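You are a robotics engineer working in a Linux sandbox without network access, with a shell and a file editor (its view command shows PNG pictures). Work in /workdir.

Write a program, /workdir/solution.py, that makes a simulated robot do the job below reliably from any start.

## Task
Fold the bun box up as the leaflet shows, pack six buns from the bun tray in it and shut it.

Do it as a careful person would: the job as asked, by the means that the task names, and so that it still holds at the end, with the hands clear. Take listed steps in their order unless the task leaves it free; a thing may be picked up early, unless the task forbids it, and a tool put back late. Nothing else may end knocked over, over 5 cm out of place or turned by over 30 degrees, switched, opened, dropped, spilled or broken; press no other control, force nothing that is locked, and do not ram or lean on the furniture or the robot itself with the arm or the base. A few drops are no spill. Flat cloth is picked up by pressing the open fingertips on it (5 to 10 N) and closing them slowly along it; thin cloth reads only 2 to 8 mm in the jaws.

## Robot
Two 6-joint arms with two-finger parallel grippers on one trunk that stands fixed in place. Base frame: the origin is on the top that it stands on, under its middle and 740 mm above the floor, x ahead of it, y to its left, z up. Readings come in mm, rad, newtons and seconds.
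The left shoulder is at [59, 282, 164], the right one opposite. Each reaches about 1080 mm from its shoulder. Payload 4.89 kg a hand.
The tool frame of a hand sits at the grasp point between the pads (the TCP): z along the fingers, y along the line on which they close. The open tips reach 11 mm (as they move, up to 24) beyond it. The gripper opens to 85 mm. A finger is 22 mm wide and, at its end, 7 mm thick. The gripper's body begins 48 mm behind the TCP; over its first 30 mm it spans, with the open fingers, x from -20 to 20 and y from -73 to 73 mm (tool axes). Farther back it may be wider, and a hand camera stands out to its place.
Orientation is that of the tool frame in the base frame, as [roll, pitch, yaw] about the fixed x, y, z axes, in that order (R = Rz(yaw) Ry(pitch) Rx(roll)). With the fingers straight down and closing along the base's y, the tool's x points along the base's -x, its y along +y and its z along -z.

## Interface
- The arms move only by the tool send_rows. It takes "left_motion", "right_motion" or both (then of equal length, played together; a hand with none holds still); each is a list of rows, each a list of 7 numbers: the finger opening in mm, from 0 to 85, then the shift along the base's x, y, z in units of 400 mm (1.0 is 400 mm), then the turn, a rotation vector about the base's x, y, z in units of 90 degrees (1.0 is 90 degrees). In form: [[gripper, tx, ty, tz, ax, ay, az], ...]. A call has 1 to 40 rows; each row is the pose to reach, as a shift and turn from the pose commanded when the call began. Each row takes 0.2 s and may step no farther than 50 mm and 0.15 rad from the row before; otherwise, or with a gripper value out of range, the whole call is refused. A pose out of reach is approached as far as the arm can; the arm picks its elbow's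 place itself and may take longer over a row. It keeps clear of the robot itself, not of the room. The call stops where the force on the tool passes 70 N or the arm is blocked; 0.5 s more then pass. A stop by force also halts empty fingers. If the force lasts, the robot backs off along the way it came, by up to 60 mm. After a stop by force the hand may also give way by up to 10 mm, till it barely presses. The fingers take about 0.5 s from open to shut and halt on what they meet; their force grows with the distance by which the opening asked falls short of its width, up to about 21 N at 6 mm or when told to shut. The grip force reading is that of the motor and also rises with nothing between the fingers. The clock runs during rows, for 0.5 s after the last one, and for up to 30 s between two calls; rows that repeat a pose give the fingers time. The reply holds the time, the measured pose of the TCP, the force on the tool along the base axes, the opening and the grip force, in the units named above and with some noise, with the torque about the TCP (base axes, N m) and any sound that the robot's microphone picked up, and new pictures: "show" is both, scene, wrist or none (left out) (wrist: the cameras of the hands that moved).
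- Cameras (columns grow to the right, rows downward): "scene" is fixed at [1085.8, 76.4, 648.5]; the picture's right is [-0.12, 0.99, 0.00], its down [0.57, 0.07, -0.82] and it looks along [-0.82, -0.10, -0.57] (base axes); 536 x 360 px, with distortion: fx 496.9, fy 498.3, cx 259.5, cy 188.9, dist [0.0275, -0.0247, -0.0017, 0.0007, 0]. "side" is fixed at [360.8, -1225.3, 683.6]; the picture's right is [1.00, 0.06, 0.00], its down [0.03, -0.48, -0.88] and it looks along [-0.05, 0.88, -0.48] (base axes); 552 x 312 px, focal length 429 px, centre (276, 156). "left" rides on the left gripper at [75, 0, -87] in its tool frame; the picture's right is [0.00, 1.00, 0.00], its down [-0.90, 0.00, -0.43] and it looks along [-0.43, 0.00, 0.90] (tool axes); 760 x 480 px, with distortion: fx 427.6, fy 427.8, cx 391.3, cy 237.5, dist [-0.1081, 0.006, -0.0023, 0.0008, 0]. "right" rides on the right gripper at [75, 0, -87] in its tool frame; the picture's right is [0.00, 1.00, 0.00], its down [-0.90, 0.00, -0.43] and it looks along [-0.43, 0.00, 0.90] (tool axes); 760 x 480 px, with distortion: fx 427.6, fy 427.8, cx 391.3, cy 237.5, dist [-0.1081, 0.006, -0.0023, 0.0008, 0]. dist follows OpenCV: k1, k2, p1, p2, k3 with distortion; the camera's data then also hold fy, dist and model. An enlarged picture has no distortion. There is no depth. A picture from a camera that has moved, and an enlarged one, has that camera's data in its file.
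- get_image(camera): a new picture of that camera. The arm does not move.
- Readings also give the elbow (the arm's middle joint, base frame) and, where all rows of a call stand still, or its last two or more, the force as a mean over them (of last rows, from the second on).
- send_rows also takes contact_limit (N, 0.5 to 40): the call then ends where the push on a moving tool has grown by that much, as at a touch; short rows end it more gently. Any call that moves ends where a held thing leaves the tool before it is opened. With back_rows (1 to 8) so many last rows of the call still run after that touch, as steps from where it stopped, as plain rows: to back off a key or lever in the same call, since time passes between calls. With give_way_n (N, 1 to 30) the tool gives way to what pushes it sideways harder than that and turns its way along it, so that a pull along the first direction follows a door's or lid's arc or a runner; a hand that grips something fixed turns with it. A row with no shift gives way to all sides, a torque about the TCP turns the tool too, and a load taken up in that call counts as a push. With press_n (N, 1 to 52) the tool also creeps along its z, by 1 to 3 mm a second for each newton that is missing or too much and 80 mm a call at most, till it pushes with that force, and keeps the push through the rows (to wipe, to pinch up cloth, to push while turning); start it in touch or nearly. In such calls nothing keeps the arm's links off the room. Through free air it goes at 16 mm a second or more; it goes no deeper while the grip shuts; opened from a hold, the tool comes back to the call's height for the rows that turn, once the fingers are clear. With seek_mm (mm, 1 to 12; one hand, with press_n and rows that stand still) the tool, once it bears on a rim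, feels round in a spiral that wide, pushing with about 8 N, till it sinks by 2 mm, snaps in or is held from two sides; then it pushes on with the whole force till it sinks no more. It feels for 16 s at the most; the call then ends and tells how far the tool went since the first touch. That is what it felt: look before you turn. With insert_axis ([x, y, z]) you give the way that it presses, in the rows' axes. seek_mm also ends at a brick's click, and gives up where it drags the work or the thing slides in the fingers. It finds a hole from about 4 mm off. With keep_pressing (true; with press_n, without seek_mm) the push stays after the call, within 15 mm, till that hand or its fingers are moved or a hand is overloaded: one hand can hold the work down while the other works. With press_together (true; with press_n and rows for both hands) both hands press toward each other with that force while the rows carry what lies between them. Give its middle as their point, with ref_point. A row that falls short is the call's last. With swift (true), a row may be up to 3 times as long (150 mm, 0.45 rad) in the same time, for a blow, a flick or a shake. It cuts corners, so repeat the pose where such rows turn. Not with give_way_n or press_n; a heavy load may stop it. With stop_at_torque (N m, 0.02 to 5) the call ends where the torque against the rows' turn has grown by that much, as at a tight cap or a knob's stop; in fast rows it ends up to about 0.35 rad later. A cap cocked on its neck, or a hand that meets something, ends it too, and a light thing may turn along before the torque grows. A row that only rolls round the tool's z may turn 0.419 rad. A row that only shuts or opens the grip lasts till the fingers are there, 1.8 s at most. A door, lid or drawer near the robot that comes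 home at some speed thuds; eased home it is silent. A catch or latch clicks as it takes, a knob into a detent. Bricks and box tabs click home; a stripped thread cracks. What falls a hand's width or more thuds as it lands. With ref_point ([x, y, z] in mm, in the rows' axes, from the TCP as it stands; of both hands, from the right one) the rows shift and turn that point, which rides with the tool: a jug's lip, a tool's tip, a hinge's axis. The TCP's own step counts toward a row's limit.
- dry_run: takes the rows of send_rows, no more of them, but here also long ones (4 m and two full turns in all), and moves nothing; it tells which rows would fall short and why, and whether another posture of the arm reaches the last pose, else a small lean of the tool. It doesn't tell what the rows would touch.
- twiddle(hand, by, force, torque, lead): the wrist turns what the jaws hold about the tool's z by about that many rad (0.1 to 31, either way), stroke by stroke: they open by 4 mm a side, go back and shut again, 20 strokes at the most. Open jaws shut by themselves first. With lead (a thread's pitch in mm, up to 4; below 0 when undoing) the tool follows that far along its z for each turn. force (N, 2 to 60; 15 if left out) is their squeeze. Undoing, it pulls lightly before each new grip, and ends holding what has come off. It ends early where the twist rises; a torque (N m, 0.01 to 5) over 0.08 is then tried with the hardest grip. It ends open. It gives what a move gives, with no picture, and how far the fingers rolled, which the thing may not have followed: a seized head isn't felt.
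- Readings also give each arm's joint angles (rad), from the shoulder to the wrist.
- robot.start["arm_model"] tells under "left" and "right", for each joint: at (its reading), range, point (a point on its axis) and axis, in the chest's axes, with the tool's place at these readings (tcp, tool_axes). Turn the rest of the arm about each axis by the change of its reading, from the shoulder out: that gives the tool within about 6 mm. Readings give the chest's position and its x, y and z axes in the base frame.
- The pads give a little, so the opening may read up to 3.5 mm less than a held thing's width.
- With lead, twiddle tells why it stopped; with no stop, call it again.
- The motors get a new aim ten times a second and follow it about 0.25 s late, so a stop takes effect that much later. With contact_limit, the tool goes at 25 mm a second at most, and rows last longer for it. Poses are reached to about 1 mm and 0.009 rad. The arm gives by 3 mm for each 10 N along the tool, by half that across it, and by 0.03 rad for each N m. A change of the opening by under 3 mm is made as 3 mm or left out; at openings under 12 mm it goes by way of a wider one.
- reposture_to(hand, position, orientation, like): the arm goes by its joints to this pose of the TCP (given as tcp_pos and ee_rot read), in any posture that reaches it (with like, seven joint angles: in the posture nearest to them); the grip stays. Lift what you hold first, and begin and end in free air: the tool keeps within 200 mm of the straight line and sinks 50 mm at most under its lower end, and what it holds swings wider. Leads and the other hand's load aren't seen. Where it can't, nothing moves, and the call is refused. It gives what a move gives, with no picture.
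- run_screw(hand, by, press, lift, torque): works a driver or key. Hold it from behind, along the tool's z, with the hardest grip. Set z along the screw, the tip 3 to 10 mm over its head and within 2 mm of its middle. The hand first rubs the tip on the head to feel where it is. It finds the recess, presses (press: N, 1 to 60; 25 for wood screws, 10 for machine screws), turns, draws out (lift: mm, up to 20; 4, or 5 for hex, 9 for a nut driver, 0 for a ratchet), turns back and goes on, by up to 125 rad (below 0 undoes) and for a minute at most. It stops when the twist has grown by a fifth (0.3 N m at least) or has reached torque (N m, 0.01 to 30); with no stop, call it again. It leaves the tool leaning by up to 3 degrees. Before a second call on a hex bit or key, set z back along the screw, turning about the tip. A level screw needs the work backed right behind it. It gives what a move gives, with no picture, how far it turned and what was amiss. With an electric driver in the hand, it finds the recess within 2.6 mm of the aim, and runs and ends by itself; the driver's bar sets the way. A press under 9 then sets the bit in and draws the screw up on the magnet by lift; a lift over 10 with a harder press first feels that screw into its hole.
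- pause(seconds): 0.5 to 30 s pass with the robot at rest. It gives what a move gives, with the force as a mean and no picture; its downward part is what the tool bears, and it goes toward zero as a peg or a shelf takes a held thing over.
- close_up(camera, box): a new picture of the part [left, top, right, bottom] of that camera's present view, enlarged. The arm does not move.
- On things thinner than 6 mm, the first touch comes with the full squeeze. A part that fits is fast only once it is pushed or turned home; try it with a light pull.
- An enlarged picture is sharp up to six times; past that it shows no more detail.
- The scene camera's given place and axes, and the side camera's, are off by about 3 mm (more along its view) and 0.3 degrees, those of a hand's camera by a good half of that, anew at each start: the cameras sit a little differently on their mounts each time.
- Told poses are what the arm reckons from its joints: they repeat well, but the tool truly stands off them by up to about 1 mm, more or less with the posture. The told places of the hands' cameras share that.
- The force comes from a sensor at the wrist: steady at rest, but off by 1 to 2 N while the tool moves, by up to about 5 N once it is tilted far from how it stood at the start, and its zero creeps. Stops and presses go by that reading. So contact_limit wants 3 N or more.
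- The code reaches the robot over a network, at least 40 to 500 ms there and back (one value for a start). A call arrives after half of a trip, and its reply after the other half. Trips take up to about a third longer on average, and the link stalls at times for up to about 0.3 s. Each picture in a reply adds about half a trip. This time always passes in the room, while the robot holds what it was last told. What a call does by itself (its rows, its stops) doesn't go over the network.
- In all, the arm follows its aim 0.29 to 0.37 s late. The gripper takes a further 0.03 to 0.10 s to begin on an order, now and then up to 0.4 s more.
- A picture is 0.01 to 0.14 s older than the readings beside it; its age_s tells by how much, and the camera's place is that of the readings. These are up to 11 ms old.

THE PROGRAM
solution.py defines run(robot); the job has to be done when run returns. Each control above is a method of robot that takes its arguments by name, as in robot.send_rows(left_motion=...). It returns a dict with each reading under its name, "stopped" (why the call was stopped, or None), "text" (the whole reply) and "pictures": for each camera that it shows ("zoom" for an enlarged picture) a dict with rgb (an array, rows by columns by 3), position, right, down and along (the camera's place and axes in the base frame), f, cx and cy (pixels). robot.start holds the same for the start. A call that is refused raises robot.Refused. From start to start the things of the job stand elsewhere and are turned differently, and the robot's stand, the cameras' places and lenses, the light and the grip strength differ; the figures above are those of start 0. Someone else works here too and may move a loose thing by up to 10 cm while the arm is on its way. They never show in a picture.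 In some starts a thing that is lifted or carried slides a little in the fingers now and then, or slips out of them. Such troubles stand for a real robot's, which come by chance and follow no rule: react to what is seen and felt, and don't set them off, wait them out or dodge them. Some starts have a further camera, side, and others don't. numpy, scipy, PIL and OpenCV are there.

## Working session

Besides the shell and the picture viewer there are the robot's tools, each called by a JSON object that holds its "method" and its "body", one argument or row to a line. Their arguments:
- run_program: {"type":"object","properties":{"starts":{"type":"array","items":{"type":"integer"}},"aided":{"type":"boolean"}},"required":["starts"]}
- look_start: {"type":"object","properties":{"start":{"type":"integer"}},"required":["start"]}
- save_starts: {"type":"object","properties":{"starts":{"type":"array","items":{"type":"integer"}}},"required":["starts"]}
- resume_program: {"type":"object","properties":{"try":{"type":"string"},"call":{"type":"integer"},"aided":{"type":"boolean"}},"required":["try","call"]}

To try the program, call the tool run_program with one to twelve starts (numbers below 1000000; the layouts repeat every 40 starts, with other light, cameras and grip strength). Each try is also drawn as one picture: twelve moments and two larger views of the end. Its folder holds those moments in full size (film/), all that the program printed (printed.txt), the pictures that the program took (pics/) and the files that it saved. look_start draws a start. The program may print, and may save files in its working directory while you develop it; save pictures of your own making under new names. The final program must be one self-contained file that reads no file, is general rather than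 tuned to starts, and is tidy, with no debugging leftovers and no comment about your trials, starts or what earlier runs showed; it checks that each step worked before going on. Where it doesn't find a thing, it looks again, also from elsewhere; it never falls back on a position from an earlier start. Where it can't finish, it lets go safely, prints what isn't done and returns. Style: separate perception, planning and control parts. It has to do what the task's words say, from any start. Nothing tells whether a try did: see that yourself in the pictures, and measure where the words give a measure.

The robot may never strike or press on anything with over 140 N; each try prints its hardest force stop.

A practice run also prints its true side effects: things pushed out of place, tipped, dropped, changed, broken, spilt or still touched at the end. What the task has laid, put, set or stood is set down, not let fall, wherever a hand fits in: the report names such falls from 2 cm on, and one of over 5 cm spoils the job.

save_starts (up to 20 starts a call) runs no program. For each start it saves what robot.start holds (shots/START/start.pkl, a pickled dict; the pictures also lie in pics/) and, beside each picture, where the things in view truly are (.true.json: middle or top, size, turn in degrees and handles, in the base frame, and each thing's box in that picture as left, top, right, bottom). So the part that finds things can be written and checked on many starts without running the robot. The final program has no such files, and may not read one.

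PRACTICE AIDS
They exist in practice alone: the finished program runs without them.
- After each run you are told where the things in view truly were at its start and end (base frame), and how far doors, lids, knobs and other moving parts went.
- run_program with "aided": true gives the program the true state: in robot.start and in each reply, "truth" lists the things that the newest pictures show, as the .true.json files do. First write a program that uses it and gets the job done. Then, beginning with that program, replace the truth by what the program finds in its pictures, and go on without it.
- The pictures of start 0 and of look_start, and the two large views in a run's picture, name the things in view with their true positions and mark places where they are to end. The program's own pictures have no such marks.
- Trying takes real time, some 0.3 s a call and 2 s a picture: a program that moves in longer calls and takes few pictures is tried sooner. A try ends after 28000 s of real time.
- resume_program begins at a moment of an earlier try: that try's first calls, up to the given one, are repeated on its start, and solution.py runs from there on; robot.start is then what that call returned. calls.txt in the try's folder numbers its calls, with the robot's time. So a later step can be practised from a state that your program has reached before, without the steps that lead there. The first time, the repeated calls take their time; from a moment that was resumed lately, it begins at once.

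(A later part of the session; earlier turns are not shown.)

```bash
cd /workdir && cat src/44_plan.py src/46_route.py
```

```text
# ---------------------------------------------------------------- planning: where the box goes

Task = namedtuple('Task', 'name hands')
State = namedtuple('State', 'spot folds stages')  # within a stage, the tasks may come in any order
Choice = namedtuple('Choice', 'cost step spot hand work hold')
Carry = namedtuple('Carry', 'hand grip path')
Turn = namedtuple('Turn', 'carries choice then')

STEADY = [(0, -10, 0), (0, 50, 0)]  # the box's weight bears between these points


def tight(margin):
    """The cost of a narrow margin."""
    return 4 * np.maximum(20 - margin, 0)


def rows_of(pose, index):
    return Pose(*(field[index] for field in pose))


def arm_rows(arm, index):
    return Capsules(arm.body.a[index], arm.body.b[index], arm.body.r)


def each_placed(spots, pose):
    """Like placed, but with poses of their own for each spot."""
    M = yaw_matrix(spots[:, 2])[:, None]
    return Pose(dot(M, pose.p[..., None, :]) + (spots * (1, 1, 0))[:, None], M @ pose.R, pose.gap)


def work_margin(room, spots, hand, work):
    """The margin of one arm that goes one way, with the box at each of the spots."""
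    margin = room.support(spots, work.bears) - 12
    if work.touch:
        finger, edge = (room.support(spots, [point]) for point in work.touch)
        margin = np.minimum(margin, 4 * np.maximum(finger - 4, -8 - np.maximum(finger, edge)))
    for part in (slice(2), slice(2, None)):
        open_ = np.flatnonzero(margin > 0)
        if len(open_):
            arm = Arm(hand, placed(spots[open_], rows_of(work.poses, part)))
            margin[open_] = np.minimum(margin[open_], room.arm_margin(arm).min(1))
    return margin


def with_holds(room, step, hand, spots, options, spare, random, tries=2500):
    """Pairs options (spot, work, margin) with ways for the other hand to hold the box."""
    s, w, margin = options
    each = max(1, tries // len(s))
    o, h = np.array([(i, k) for i in range(len(s))
                     for k in random.permutation(step.pairs[w[i]])[:each]], int).reshape(-1, 2).T
    holder = Arm(other(hand), each_placed(spots[s[o]], rows_of(step.holding, h)))
    bears = np.array([hold.bears[0] for hold in step.holds])[h, None]
    margin = np.minimum.reduce([margin[o], room.arm_margin(holder).min(1),
                                room.support(spots[s[o]], bears) - 25])
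    worker = Arm(hand, each_placed(spots[s], stack([step.works[k].poses for k in w])))
    first = step.works[0].alone
    for i, j in [(first, 0)] + [(i, -1) for i in range(first, worker.roll.shape[1])]:
        left = np.flatnonzero(margin > spare)
        apart = arm_clearance(arm_rows(worker, (o[left], i)), arm_rows(holder, (left, j)))
        margin[left] = np.minimum(margin[left], apart - ARMS_APART - room.caution)
    return [(s[o[k]], w[o[k]], margin[k], step.holds[h[k]]) for k in np.flatnonzero(margin > spare)]


def choose(room, step, hand, spots, costs, spare, random):
    """The cheapest way for a hand to do a step with the box at one of the spots, or None."""
    place = room.box_margin(spots, step.points)
    usable = np.flatnonzero(place > spare - 5)
    options = [(s, w, margin, None) for w, work in enumerate(step.works) if len(usable)
               for s, margin in zip(usable, work_margin(room, spots[usable], hand, work))
               if margin > spare]
    if options and step.holds:
        columns = [np.array(column) for column in list(zip(*options))[:3]]
        options = with_holds(room, step, hand, spots, columns, spare, random)
    choices = []
    for s, w, margin, hold in options:
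        cost = costs[s] + step.works[w].cost + tight(min(margin, place[s] + 10))
        if hold:
            cost += hold.cost + step.works[w].beside(hold) / 2
        choices.append(Choice(cost, step, spots[s], hand, step.works[w], hold))
    return cheapest(choices)


def cheapest(choices):
    return min(filter(None, choices), key=lambda choice: choice.cost, default=None)


class Moves:
    """The spots that the box can be slid to from where it lies, and the way to each."""

    CELL = vec(25, 25, 5)

    def __init__(self, room, spot, folds):
        self.room, self.grips = room, grips_of(folds)
        turns = np.arange(-36, 36) if folds else [0]
        cells = np.stack(np.meshgrid(np.arange(-20, 21), np.arange(-20, 21), turns), -1).reshape(-1, 3)
        spots, home = spot + cells * self.CELL, ~cells.any(1)
        margin = np.minimum(room.support(spots, STEADY) - 40, 700 - norm(spots[:, :2]))
        margin[margin > -20] = np.minimum(margin[margin > -20],
                                          room.box_margin(spots[margin > -20], box_points(folds)))
        keep = (margin > min(0, margin[home][0] - 1)) | home
        self.spots, self.margin = spots[keep], np.maximum(margin[keep], 1)
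        self.links = self.link(cells[keep])
        self.costs = np.where(home[keep], 0, np.inf)
        self.near = np.isfinite(self.spread(self.costs, self.margin)[0])
        self.legs = {}

    def link(self, cells):
        """The pairs of neighbouring cells, and how far they lie apart."""
        cells = cells - cells.min(0) + 1
        number = np.full(cells.max(0) + 2, -1)
        number[tuple(cells.T)] = np.arange(len(cells))
        if number.shape[2] > 3:
            number[..., 0], number[..., -1] = number[..., -2], number[..., 1]
        links = []
        for way in itertools.product((-1, 0, 1), repeat=3):
            ahead = number[tuple((cells + way).T)]
            there = np.flatnonzero(ahead >= 0)
            links.append((there, ahead[there], 0 * there + norm(self.CELL * way * (1, 1, 3)) / 4))
        return [np.concatenate(column) for column in zip(*links)]

    def spread(self, costs, margin):
        """The least cost of each spot from starts with these costs, and the spot before it."""
        one, two, length = self.links
        free, starts, count = margin[two] > 0, np.flatnonzero(np.isfinite(costs)), len(costs)
        weights = np.r_[length[free] * (1 + tight(margin[two[free]]) / 40), costs[starts] + 100]
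        graph = csr_matrix((weights, (np.r_[one[free], 0 * starts + count], np.r_[two[free], starts])),
                           (count + 1,) * 2)
        return [found[:count] for found in dijkstra(graph, indices=count, return_predecessors=True)]

    def extend(self, leans):
        """Adds the spots that one more leg reaches, with a grip that leans so. Gives the new ones."""
        before, legs = self.costs.copy(), dict(self.legs)
        taken = np.flatnonzero(np.isfinite(before))
        for hand, grip in itertools.product(HANDS, self.grips):
            if grip.lean not in leans:
                continue
            starts, margin = before + grip.cost, self.margin * self.near
            arm = Arm(hand, placed(self.spots[taken], grip.poses))
            starts[taken[self.room.arm_margin(arm).min(1) < 0]] = np.inf
            if np.isinf(starts).all():
                continue
            arm = Arm(hand, placed(self.spots[self.near], grip.down))
            margin[self.near] = np.minimum(margin[self.near], self.room.arm_margin(arm))
            costs, previous = self.spread(starts, margin)
            better = np.flatnonzero(costs < self.costs)
            self.costs[better] = costs[better]
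            self.legs.update(dict.fromkeys(better, (hand, grip, previous, legs)))
        new = np.flatnonzero(np.isinf(before) & np.isfinite(self.costs))
        return new[np.argsort(self.costs[new])]

    def samples(self, random, best):
        """Batches of ever costlier spots, for as long as they may beat the best choice so far."""
        for leans in ([0], [0, -25, 25], [0, -25, 25]):
            order = self.extend(leans)
            order = order[random.random(len(order)) < 250 / np.arange(1, len(order) + 1) ** 0.8]
            for part in np.array_split(order, 1 + len(order) // 150):
                if len(part) and not (best() and best().cost < self.costs[part[0]] + 40):
                    yield part
            if best():
                return

    def carries(self, spot):
        found, legs, index = [], self.legs, norm(self.spots - spot).argmin()
        while index in legs:
            hand, grip, previous, legs = legs[index]
            path = [index]
            while previous[path[0]] < len(previous):
                path.insert(0, previous[path[0]])
            found, index = [Carry(hand, grip, self.spots[path])] + found, path[0]
        return found


def without(stages, name, hand):
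    """The stages that are left once a hand has done all it can of the tasks of this name."""
    first = tuple(task for task in stages[0] if task.name != name or hand not in task.hands)
    return (first,) * bool(first) + stages[1:]


def cell_of(spot):
    return round(spot[0]), round(spot[1]), round(spot[2]) % 360


class Planner:
    """Finds the order of the tasks, the spot and the hands for each, and the carries between them."""

    def __init__(self, room, tried, random):
        self.room, self.tried, self.random = room, tried, random
        self.dead_ends = set()

    def options(self, state):
        """Each step that may come next, with a hand to do it."""
        steps = {name: make_step(name, state.folds) for name in dict(state.stages[0])}
        for name, step in steps.items():
            for i, work in enumerate(step.works):
                work.cost += 30 * self.tried[name, i]
        return [(steps[name], hand) for name, hand in
                sorted({(task.name, hand) for task in state.stages[0] for hand in task.hands})]

    def best_at(self, state, options, spots, costs, spare):
        choices = []
        for step, hand in options:
            left = without(state.stages, step.name, hand)
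            allowed = [(left, cell_of(spot)) not in self.dead_ends for spot in spots]
            choices.append(choose(self.room, step, hand, spots[allowed], costs[allowed], spare, self.random))
        return cheapest(choices)

    def next_turn(self, state):
        """The cheapest turn from a state. If there is none, notes a dead end."""
        options, carries = self.options(state), []
        best = self.best_at(state, options, state.spot[None], vec(0), 0)
        if not best or best.cost > 120:
            moves = Moves(self.room, state.spot, state.folds)
            for part in moves.samples(self.random, lambda: best):
                choice = self.best_at(state, options, moves.spots[part], moves.costs[part], 5)
                if choice and (not best or choice.cost < best.cost):
                    best, carries = choice, moves.carries(choice.spot)
            if not best:
                self.dead_ends |= {(state.stages, cell_of(spot))
                                   for spot in moves.spots[np.isfinite(moves.costs)]}
                return None
        return Turn(carries, best, State(best.spot, best.step.after,
                                         without(state.stages, best.step.name, best.hand)))

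    def plan(self, start):
        """The turns that do the whole job; where there is no room for that, as many as there is for."""
        turns, longest, setbacks = [], [], 0
        while setbacks < 8:
            state = turns[-1].then if turns else start
            if not state.stages:
                break
            if following := self.next_turn(state):
                turns = turns + [following]
                longest = max(longest, turns, key=len)
            else:
                turns, setbacks = turns[:-1], setbacks + (1 if turns else 4)
        return longest if setbacks >= 8 else turns


def still_fits(room, spot, choice, random):
    step = choice.step.only(choice.work, choice.hold)
    return bool(choose(room, step, choice.hand, spot[None], [0], -5, random))


def leaflet_aside(room):
    """Where the leaflet leaves the nearer shoulder free to swing, and by how much more it then can."""
    hand = min(HANDS, key=lambda hand: norm(SHOULDER[hand][:2] - room.leaflet[:2]))
    away = -np.sign(to_local(room.leaflet, SHOULDER[hand])[0]) * heading(room.leaflet[2])
    spots = [room.leaflet + shift * away for shift in (60, 85, 110, 135, 160)]
    gains = [np.ptp(room.having(leaflet=spot).swings[hand]) - np.ptp(room.swings[hand]) for spot in spots]
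    enough = next(spot for spot, gain in zip(spots, gains) if gain > max(gains) - 3)
    return enough + 20 * away, max(gains)


def plan_leaflet_grip(room, things, goal):
    """The hand and the grip with which to slide the leaflet to a goal."""
    grips = [LeafletGrip(*way) for way in itertools.product(
        range(-180, 181, 45), (-58, -45, -25, 0, 25, 45, 58), (0, 10, 20, 31), (1, -1))]
    poses, options = stack([grip.poses for grip in grips]), []
    for hand in HANDS:
        margins = np.minimum(*(each.arm_margin(Arm(hand, placed(each.leaflet, poses)), things).min(1)
                               for each in (room, room.having(leaflet=goal))))
        options += [(grip.cost + tight(margin + 5), hand, grip)
                    for grip, margin in zip(grips, margins) if margin > 0]
    if not options:
        raise NoRoom('no hand can take the leaflet')
    return min(options, key=lambda option: option[0])[1:]


def plan_bun_grip(room, things, hand, bun, roll=0):
    """The best poses over and round a bun for a hand whose last joint stands at `roll`, or None."""
    poses = [around_bun(bun, tool_axes(DOWN, heading(yaw)))._replace(gap=gap)
             for yaw in range(0, 360, 15) for gap in (70, 60)]
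    both = stack([stack([hover(pose, 125), pose]) for pose in poses])
    arm = Arm(hand, both)
    margin = room.arm_margin(arm, things).min(1)
    costs = tight(margin) - 2 * both.gap[:, 1] + abs(arm.roll[:, 1] - roll) / 10
    costs[margin < 0] = np.inf
    return rows_of(both, costs.argmin()) if costs.min() < np.inf else None


def plan_looks(room, things, now, point):
    """Hands and poses from which a hand's camera looks down on a point, the best first."""
    options = []
    for hand in HANDS:
        Rs = [tool_axes(DOWN, heading(yaw)) for yaw in range(0, 360, 30)]
        aside = [(distance, distance * heading(way)) for distance in (0, 60, 120, 180)
                 for way in range(0, 360, 45 if distance else 360)]
        poses = stack([Pose(vec(*point[:2], 240 + distance / 2) + shift + 45 * R[:, 0], R, 85)
                       for distance, shift in aside for R in Rs])
        arm = Arm(hand, poses)
        costs = (np.repeat([distance for distance, _ in aside], len(Rs)) + norm(poses.p - now[hand].p) / 10
                 + abs(arm.roll - stance_of(hand, now[hand])[5]) / 6)
        costs[room.arm_margin(arm, things) < 15] = np.inf
        options += [(costs[i], hand, rows_of(poses, i)) for i in np.argsort(costs)[:1] if costs[i] < np.inf]
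    return [option[1:] for option in sorted(options, key=lambda option: option[0])]
# ---------------------------------------------------------------- planning: routes through the air

ROUTE_STEP = vec(40, 40, 40, 0.1, 0.1, 6)  # of the TCP in three directions, the tilts and the roll


def along_route(corners):
    """Stances close enough together to be rows. The arm gets time to reach each corner."""
    stances = [corners[0]]
    for one, two in zip(corners, corners[1:]):
        change = (two - one) / ROUTE_STEP
        change[0] *= np.radians(max(one[1], two[1]))
        turned = norm(change[3:5]) + abs(change[5]) + abs(two[0] - one[0]) / ROUTE_STEP[5]
        count = int(np.ceil(max(norm(change[:3]), 0.8 * turned) - 0.01))
        stances += list(np.linspace(one, two, count + 1)[1:]) + [two] * (count > 0)
    return np.array(stances)


def detours(one, two, random):
    """Corners of routes from one stance to another, the plainest first."""
    yield [one, two]
    routes = []
    for height, out in itertools.product((0, *PASSING_HEIGHTS), (0, *PASSING_OUT)):
        lifted = [np.r_[end[:2], max(end[2], height), end[3:]] for end in (one, two)]
        passing = [vec(end[0], out, *end[2:3], 0, 0, end[5]) if out else end for end in lifted]
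        routes.append([one, lifted[0], *passing, lifted[1], two])
        for roll in (one[5], two[5], 0):
            routes.append([one, lifted[0], *(np.r_[end[:5], roll] for end in passing), lifted[1], two])
    yield from sorted(routes, key=lambda corners: len(along_route(corners)))
    for _ in range(150):
        vias = [vec(end[0], 450, 270, 0, 0, 0) + vec(25, 170, 110, 0.4, 0.4, 140)
                * random.uniform(-1, 1, 6) for end in (one, two)]
        yield [one, *vias, two]


def plan_route(room, things, hand, start, goal, obstacle, random):
    """The poses that take a hand past the other arm, which stands still; None if there is no way."""
    def margins(poses):
        arm = Arm(hand, poses)
        return np.minimum(room.arm_margin(arm, things),
                          arm_clearance(arm.body, obstacle) - ARMS_APART - room.caution)

    ends = margins(stack([start._replace(gap=goal.gap), goal]))
    if ends[1] < -12:
        return None
    best = (0, None)
    for corners in detours(stance_of(hand, start), stance_of(hand, goal), random):
        poses = posed(hand, along_route(corners), goal.gap)
        margin, rows = margins(poses), np.arange(len(poses.gap))
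        least = np.minimum(ends[0] + 3 * rows, ends[1] + 3 * np.maximum(rows[::-1] - 1, 0)) - 3
        spare = np.where(margin < np.minimum(least, 15), margin, 15).min()
        if spare > best[0]:
            best = spare, [Pose(*pose) for pose in zip(*poses)][1:] + [goal]
        if spare >= 15:
            break
    return best[1]


def parking(room, things, hand, pose, busy):
    """Poses in which an arm is well out of the way of `busy`, the nearest first."""
    now = stance_of(hand, pose)
    stances = np.array([(bearing, out, height, 0, 0, np.clip(now[5], -120, 120))
                        for bearing in range(-135, 136, 15) for out in (380, 500)
                        for height in (220, 330)], float)
    poses = posed(hand, stances, pose.gap)
    arm = Arm(hand, poses)
    apart = arm_clearance(arm.body, busy)
    costs = ([len(along_route([now, stance])) for stance in stances] - np.minimum(apart, 150) / 20
             + tight(apart - 20))
    free = (room.arm_margin(arm, things) > 15) & (apart > ARMS_APART + room.caution)
    return [rows_of(poses, i) for i in np.argsort(costs) if free[i]]


def swept(hand, poses):
    """The capsules of an arm at all of these poses."""
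    body = Arm(hand, poses).body
    count = body.a[..., 0, 0].size
    return Capsules(body.a.reshape(-1, 3), body.b.reshape(-1, 3), np.tile(body.r, count))


def plan_travel(room, things, now, goals, random):
    """Legs (hand, poses), one after the other, that take each hand to the first of its goal poses.

    A hand without goals makes way for all of the other's.
    """
    def legs(stops):
        at, found = dict(now), []
        for hand, goal in stops:
            if goal is not at[hand]:
                obstacle = Arm(other(hand), at[other(hand)]).body
                found.append((hand, plan_route(room, things, hand, at[hand], goal, obstacle, random)))
                if not found[-1][1]:
                    return None
            at[hand] = goal
        return found

    ends = {hand: [rows_of(poses, 0)] for hand, poses in goals.items()}
    for idle in set(HANDS) - set(goals):
        busy = swept(other(idle), goals[other(idle)])
        clear = arm_clearance(Arm(idle, now[idle]).body, busy) > 30
        ends[idle] = [now[idle]] * int(clear) + parking(room, things, idle, now[idle], busy)[:12:3]
    pairs = [dict(zip(HANDS, pair)) for pair in itertools.product(*(ends[hand] for hand in HANDS))]
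    plans = [[(first, pair[first]), (other(first), pair[other(first)])]
             for pair in pairs for first in HANDS]
    for stops in plans[:2 * len(pairs)]:
        (first, goal), (second, _) = stops
        busy = swept(first, stack([now[first], goal]))
        plans += [[(second, aside)] + stops
                  for aside in parking(room, things, second, now[second], busy)[:15:5]]
    for stops in plans:
        found = legs(stops)
        if found is not None:
            return found
    raise NoRoom('no way for the arms')


def plan_waiting(room, things, hand, goal, busy, obstacle, random):
    """Where a hand can wait clear of `busy`, and its route from there to a goal."""
    for pose in parking(room, things, hand, goal, busy)[:10]:
        if route := plan_route(room, things, hand, pose, goal, obstacle, random):
            return pose, route
    raise Trouble('no way for the second hand')
```

```bash
cd /workdir && cat src/50_arms.py src/52_skills.py
```

```text
# ---------------------------------------------------------------- control: the arms

MOST_ROWS, MOST_TURN = 40, 0.14


def rotation_between(one, two):
    return Rotation.from_matrix(two.R @ one.R.T).as_rotvec()


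def as_rows(start, poses):
    return [[float(number) for number in (pose.gap, *(pose.p - start.p) / 400,
                                          *rotation_between(start, pose) * 2 / np.pi)]
            for pose in poses]


def spaced(start, poses, step):
    """The poses, with more between them where they lie farther apart than a row may go."""
    rows = []
    for pose in poses:
        shift, rotation = pose.p - start.p, rotation_between(start, pose)
        count = max(1, int(np.ceil(max(norm(shift) / step, norm(rotation) / MOST_TURN) - 1e-6)))
        rows += [Pose(start.p + shift * part, Rotation.from_rotvec(rotation * part).as_matrix()
                      @ start.R, pose.gap) for part in np.arange(1, count + 1) / count]
        start = pose
    return rows


class Arms:
    """Moves the hands by poses in the base frame, and reads the robot's senses."""

    def __init__(self, robot):
        self.robot, self.reply, self.heard = robot, robot.start, ''
        self.aim = {hand: self.measured(hand) for hand in HANDS}

    def measured(self, hand):
        return Pose(vec(*self.reply[f'{hand}_tcp_pos']),
                    Rotation.from_euler('xyz', self.reply[f'{hand}_ee_rot']).as_matrix(),
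                    float(np.clip(self.reply[f'{hand}_finger_gap'], 0, 85)))

    def force(self, hand):
        return vec(*self.reply[f'{hand}_force'])

    def holds(self, hand):
        """Whether the open jaws squeeze something."""
        return self.reply[f'{hand}_finger_force'] > 0.6

    def settle(self, hand):
        """Counts the next move from where the hand is, which makes up for what it is off."""
        self.aim[hand] = self.measured(hand)._replace(gap=self.aim[hand].gap)

    def call(self, hand, rows, options):
        """Sends as many of the rows as go in one call. Gives the rest, and why it stopped."""
        aim = self.aim[hand]
        motion = as_rows(aim, itertools.takewhile(
            lambda row: norm(rotation_between(aim, row)) < 2.6, rows[:MOST_ROWS]))
        try:
            self.reply = self.robot.send_rows(**{f'{hand}_motion': motion}, **options)
        except self.robot.Refused as refusal:
            raise Trouble(f'a move was refused: {refusal}') from refusal
        self.heard += ' '.join(re.findall('heard:(.*)', self.reply['text']))
        stopped = self.reply['stopped'] or 'out of reach' * ('out of reach' in self.reply['text'])
        row = re.search(r'row (\d+)', stopped)
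        done = int(row[1]) if row else len(motion)
        self.aim[hand] = rows[done - 1]
        if stopped or 'press_n' in options:
            self.settle(hand)
        return rows[done - bool(stopped):], stopped

    def move(self, hand, poses, step=45, holding=False, **options):
        """Moves through the poses. With a contact_limit, tells whether the hand met something."""
        for _ in range(12):
            poses, stopped = self.call(hand, spaced(self.aim[hand], poses, step), options)
            if 'as much as was asked' in stopped:
                return True
            if stopped and ('left the tool' not in stopped or holding and not self.holds(hand)):
                break
            if not poses:
                return False
        raise (Blocked if stopped == 'out of reach' else Trouble)(f'the {hand} hand: {stopped}')

    def try_out(self, hand, poses):
        """Makes sure, without moving, that the hand can go through the poses."""
        rows = spaced(self.aim[hand], poses, 20)
        rows = [rows[int(i)] for i in np.linspace(0, len(rows) - 1, min(len(rows), MOST_ROWS))]
        if 'fall short' in self.robot.dry_run(**{f'{hand}_motion': as_rows(self.aim[hand], rows)})['text']:
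            raise Blocked(f'the {hand} hand would not get through')

    def fly(self, hand, poses, step=45, holding=False):
        """A move that ends in free air."""
        self.move(hand, poses, step, holding)
        self.settle(hand)

    def lower(self, hand, pose, holding=False):
        """Goes over a pose, and down to it more slowly."""
        over = pose._replace(p=vec(*pose.p[:2], max(self.aim[hand].p[2], pose.p[2] + 12)))
        near = spaced(over, [shifted(pose, 12 * UP)], 28)
        self.fly(hand, [over, *near, *spaced(near[-1], [pose], 6)], holding=holding)

    def ease_down(self, hand, pose, last):
        """Goes down to a pose, feeling its way over the last stretch. Tells whether it met something."""
        self.lower(hand, shifted(pose, last * UP))
        return self.move(hand, [pose], last / 12, contact_limit=3)

    def lift(self, hand, height, holding=False):
        """Goes straight up, slowly at first."""
        pose = self.aim[hand]
        self.fly(hand, [shifted(pose, 6 * UP), shifted(pose, 16 * UP),
                        hover(shifted(pose, 16 * UP), height)], 35, holding)

    def grip(self, hand, gap):
        """Sets the jaws' opening and gives what they then measure."""
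        self.move(hand, [self.aim[hand]._replace(gap=gap)] * 3)
        return self.measured(hand).gap

    def press(self, hand, force, **options):
        """Presses straight down."""
        before = self.force(hand)[2]
        for _ in range(3):
            self.move(hand, [self.aim[hand]] * 5, press_n=force, insert_axis=[0, 0, -1], **options)
            if self.force(hand)[2] - before > 0.6 * force:
                return
        raise Trouble(f'the {hand} hand finds nothing to press on')

    def wait(self, seconds):
        self.reply = self.robot.pause(seconds=seconds)

    def views(self, cameras=(*HANDS, 'scene')):
        bodies = {hand: Arm(hand, self.measured(hand)).body for hand in HANDS}
        views = []
        for camera in cameras:
            blockers = join(MAST, *PEDESTAL.values(), *(
                some(body, np.r_[:WRIST, HAND + 3:FINGERS + 2]) if hand == camera else body
                for hand, body in bodies.items()))
            picture = self.robot.get_image(camera=camera)['pictures'][camera]
            views.append(View(picture, blockers, 1.5 if camera in HANDS else 4))
        return views
# ---------------------------------------------------------------- control: working the card

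BUN_GRIP = 44  # the jaws' opening that holds a bun without denting it
SET_TIME = 10  # seconds for which a crease is held past its place, so that it stays


class Worker:
    """One hand at the box. It takes poses in the box frame, put right by what it has felt."""

    def __init__(self, arms, hand, spot):
        self.arms, self.hand, self.spot, self.offset = arms, hand, spot, np.zeros(3)

    def placed(self, pose):
        return shifted(placed(self.spot, pose), self.offset)

    def move(self, poses, step, **options):
        return self.arms.move(self.hand, [self.placed(pose) for pose in poses], step, **options)

    def lower(self, pose):
        self.arms.lower(self.hand, self.placed(pose))

    def try_out(self, way):
        self.arms.try_out(self.hand, [self.placed(Pose(*pose)) for pose in zip(*way.poses)])

    def leave(self, way):
        self.arms.lift(self.hand, way.poses.p[0, 2])

    def outward(self, way):
        return yaw_matrix(self.spot[2]) @ way.out

    def feel_table(self, way):
        """Feels for the table beside the card's edge. It is not there where the card overhangs."""
        touch = way.at(0, way.radius)
        self.lower(way.start)
        on_table = self.move([shifted(touch, 8 * way.out + 2.5 * DOWN)], 1.2, contact_limit=3)
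        self.offset[2] = self.arms.aim[self.hand].p[2] - touch.p[2]
        if self.offset[2] > 2.3:
            raise Trouble('the finger came down on the card')
        return on_table

    def bear_on_edge(self, way):
        """Brings the side of the fingertip against the card's edge, reaching a little below it.

        An edge that lies on the table is first eased off it; the crease keeps it there.
        """
        on_table, outward = self.feel_table(way), self.outward(way)
        free = self.arms.force(self.hand)
        for _ in range(4):
            self.move([way.at(0, way.radius - 7)], 1.5, contact_limit=4)
            self.offset += ((self.arms.aim[self.hand].p - self.placed(way.at(0, way.radius)).p)
                            @ outward * outward)
            if on_table:
                eased = [way.at(angle, way.radius - 3) for angle in (0, 0, 0, 1, 2, 3, 3.5, 3.5)]
                self.move(eased + [way.at(angle, way.radius + 3) for angle in (3.5, 3.5, 0, 0)], 2)
            self.move([way.at(0, way.radius - 3)] * 3, 2)
            if (self.arms.force(self.hand) - free) @ outward > 5:
                return
            if self.offset @ outward < -12:
                break
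        raise Trouble("the finger does not find the card's edge")

    def hold(self, way, force):
        if isinstance(way, Pinch):
            self.pinch(way)
        else:
            self.lower(way.above)
            self.arms.press(self.hand, force, keep_pressing=True)

    def pinch(self, way):
        self.lower(way.down)
        if not 0.5 < self.arms.grip(self.hand, 0) < 14:
            raise Trouble('the jaws did not get the wall')

    def let_go(self, way):
        if isinstance(way, Pinch):
            self.arms.grip(self.hand, way.down.gap)
        self.leave(way)

    def take_edge(self, way):
        """Goes down until the jaws are round the leaflet's edge, and shuts them."""
        if self.move([way.down], 5, contact_limit=4):
            self.leave_edge(way)
            raise Trouble('a finger met the leaflet')
        if not 0.3 < self.arms.grip(self.hand, 0) < 25:
            self.leave_edge(way)
            raise Trouble('the jaws did not get the leaflet')

    def leave_edge(self, way):
        self.arms.grip(self.hand, way.down.gap)
        self.move([rows_of(way.poses, 0)], 20)

    def swing(self, way):
        """Folds a flat panel up and past its place, from where it springs back."""
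        self.bear_on_edge(way)
        angles = np.r_[0, 2, 5, 9, 14:way.peak:23j, way.peak]
        self.move([way.at(angle, way.radius - 3 - min(angle, 30) / 30) for angle in angles], 6)
        if way.peak > 120:
            self.arms.wait(SET_TIME)
        back = [way.at(angle, way.radius - 3) for angle in np.linspace(way.peak, 100, 6)]
        self.move(back + [way.at(100, way.radius + 10)], 12)

    def turn_ear(self, way):
        self.lower(way.at(way.BEHIND))
        self.move([way.at(angle) for angle in np.r_[way.BEHIND:way.PEAK:29j, way.PEAK]], 9)
        self.arms.wait(SET_TIME)
        self.move([way.at(angle) for angle in np.r_[way.PEAK:way.CLEAR:7j, way.CLEAR]], 15)

    def lock_front(self, way):
        """Raises the front wall, rolls its top over the ears and pushes the tabs into their slots."""
        self.bear_on_edge(way)
        self.move([way.raised(angle) for angle in np.r_[0, 1.5, 3, 5, 7:45:10j]], 9)
        self.offset[2] = 0
        self.move([way.raised(angle) for angle in np.r_[50:90:9j, 90]]
                  + [way.rolled_over(angle) for angle in np.r_[8:80:11j, 80]], 12)
        self.move([way.rolled_over(80, gap) for gap in (12, 22, 32, 42, 46, 46)], 45)
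        self.move([way.tucked(*place) for place in way.TUCK], 4)
        self.arms.heard = ''
        self.snap_in(way)
        self.arms.grip(self.hand, 25)
        self.arms.lift(self.hand, 95)
        self.lower(way.jaws(-70.5, -70.5, 59))
        self.arms.press(self.hand, 20)
        if 'click' not in self.arms.heard:
            raise Trouble('the front wall did not lock')

    def snap_in(self, way):
        """The tabs scrape over the floor: the arm helps the jaws until the two walls lie together."""
        self.move([way.jaws(-76.5, -52, 5)] * 2 + [way.jaws(-76, -58, 5, 0)] * 4, 4)
        for push in (18, 26, 34):
            if self.arms.measured(self.hand).gap < 11.5:
                break
            rows = [shifted(self.arms.aim[self.hand], rise * UP) for rise in np.linspace(0, 2.5, 10)]
            self.arms.move(self.hand, rows, press_n=push, insert_axis=list(self.outward(way)))
        self.move([way.jaws(-78.5, -62.5, 6, 0)] * 3, 4)

    def raise_back(self, way):
        """Takes the lid and the back wall up by the flap, and lets them spring back."""
        self.lower(way.start)
        self.move([way.at(3, way.radius)], 6)
        angles = np.r_[3, 4, 6:way.peak:27j, way.peak]
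        self.move([way.at(angle, way.radius - angle / 25) for angle in angles], 15)
        self.arms.wait(SET_TIME)
        self.move([way.at(angle, way.radius - 4) for angle in np.r_[105:52:14j]]
                  + [way.at(52, way.radius + 25)], 20)

    def lay_lid(self, way):
        """Lays the lid over until its flap hangs just before the front wall."""
        self.lower(way.start)
        self.move([way.laying(angle) for angle in np.r_[way.lid:160:37j, 160]], 10)

    def back_up(self, stop, worker, way):
        """Pushes the box a little ahead, so that the other hand knows just where it is."""
        self.lower(stop.at(45))
        self.move([stop.at(5)], 12)
        for ahead in (stop.AHEAD / 2, stop.AHEAD):
            self.move([stop.at(-ahead)] * 2, 3)
            pushed = self.arms.measured(self.hand).p - self.placed(stop.at(0)).p
            forward = yaw_matrix(self.spot[2]) @ Y
            worker.offset = pushed @ forward * forward
            worker.move([way.laying(160)], 3)

    def straddle(self, way, places, farther=0):
        self.move([way.straddling(y + farther, *rest) for y, *rest in places], 2)

    def tuck_flap(self, way):
        """Draws the flap in and dips it behind the front wall; farther in, if it meets the wall's top."""
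        free = self.arms.force(self.hand)[2]
        self.straddle(way, way.DRAW_IN)
        for farther in (0, 3, 6):
            self.straddle(way, way.DIP, farther)
            if self.arms.force(self.hand)[2] - free < 15:
                return self.straddle(way, way.RELEASE)
            self.straddle(way, way.DIP[:1], farther)
        raise Trouble('the flap does not go in')

    def press_lid(self, way):
        """Presses the lid down until its creases have set."""
        free = self.arms.force(self.hand)[2]
        for place in way.PRESS:
            self.straddle(way, [place])
            if self.arms.force(self.hand)[2] - free > 10:
                raise Trouble('the lid does not go down')
        self.arms.wait(SET_TIME)
        self.move([shifted(way.straddling(*way.PRESS[-1]), 14 * UP)], 3)
```

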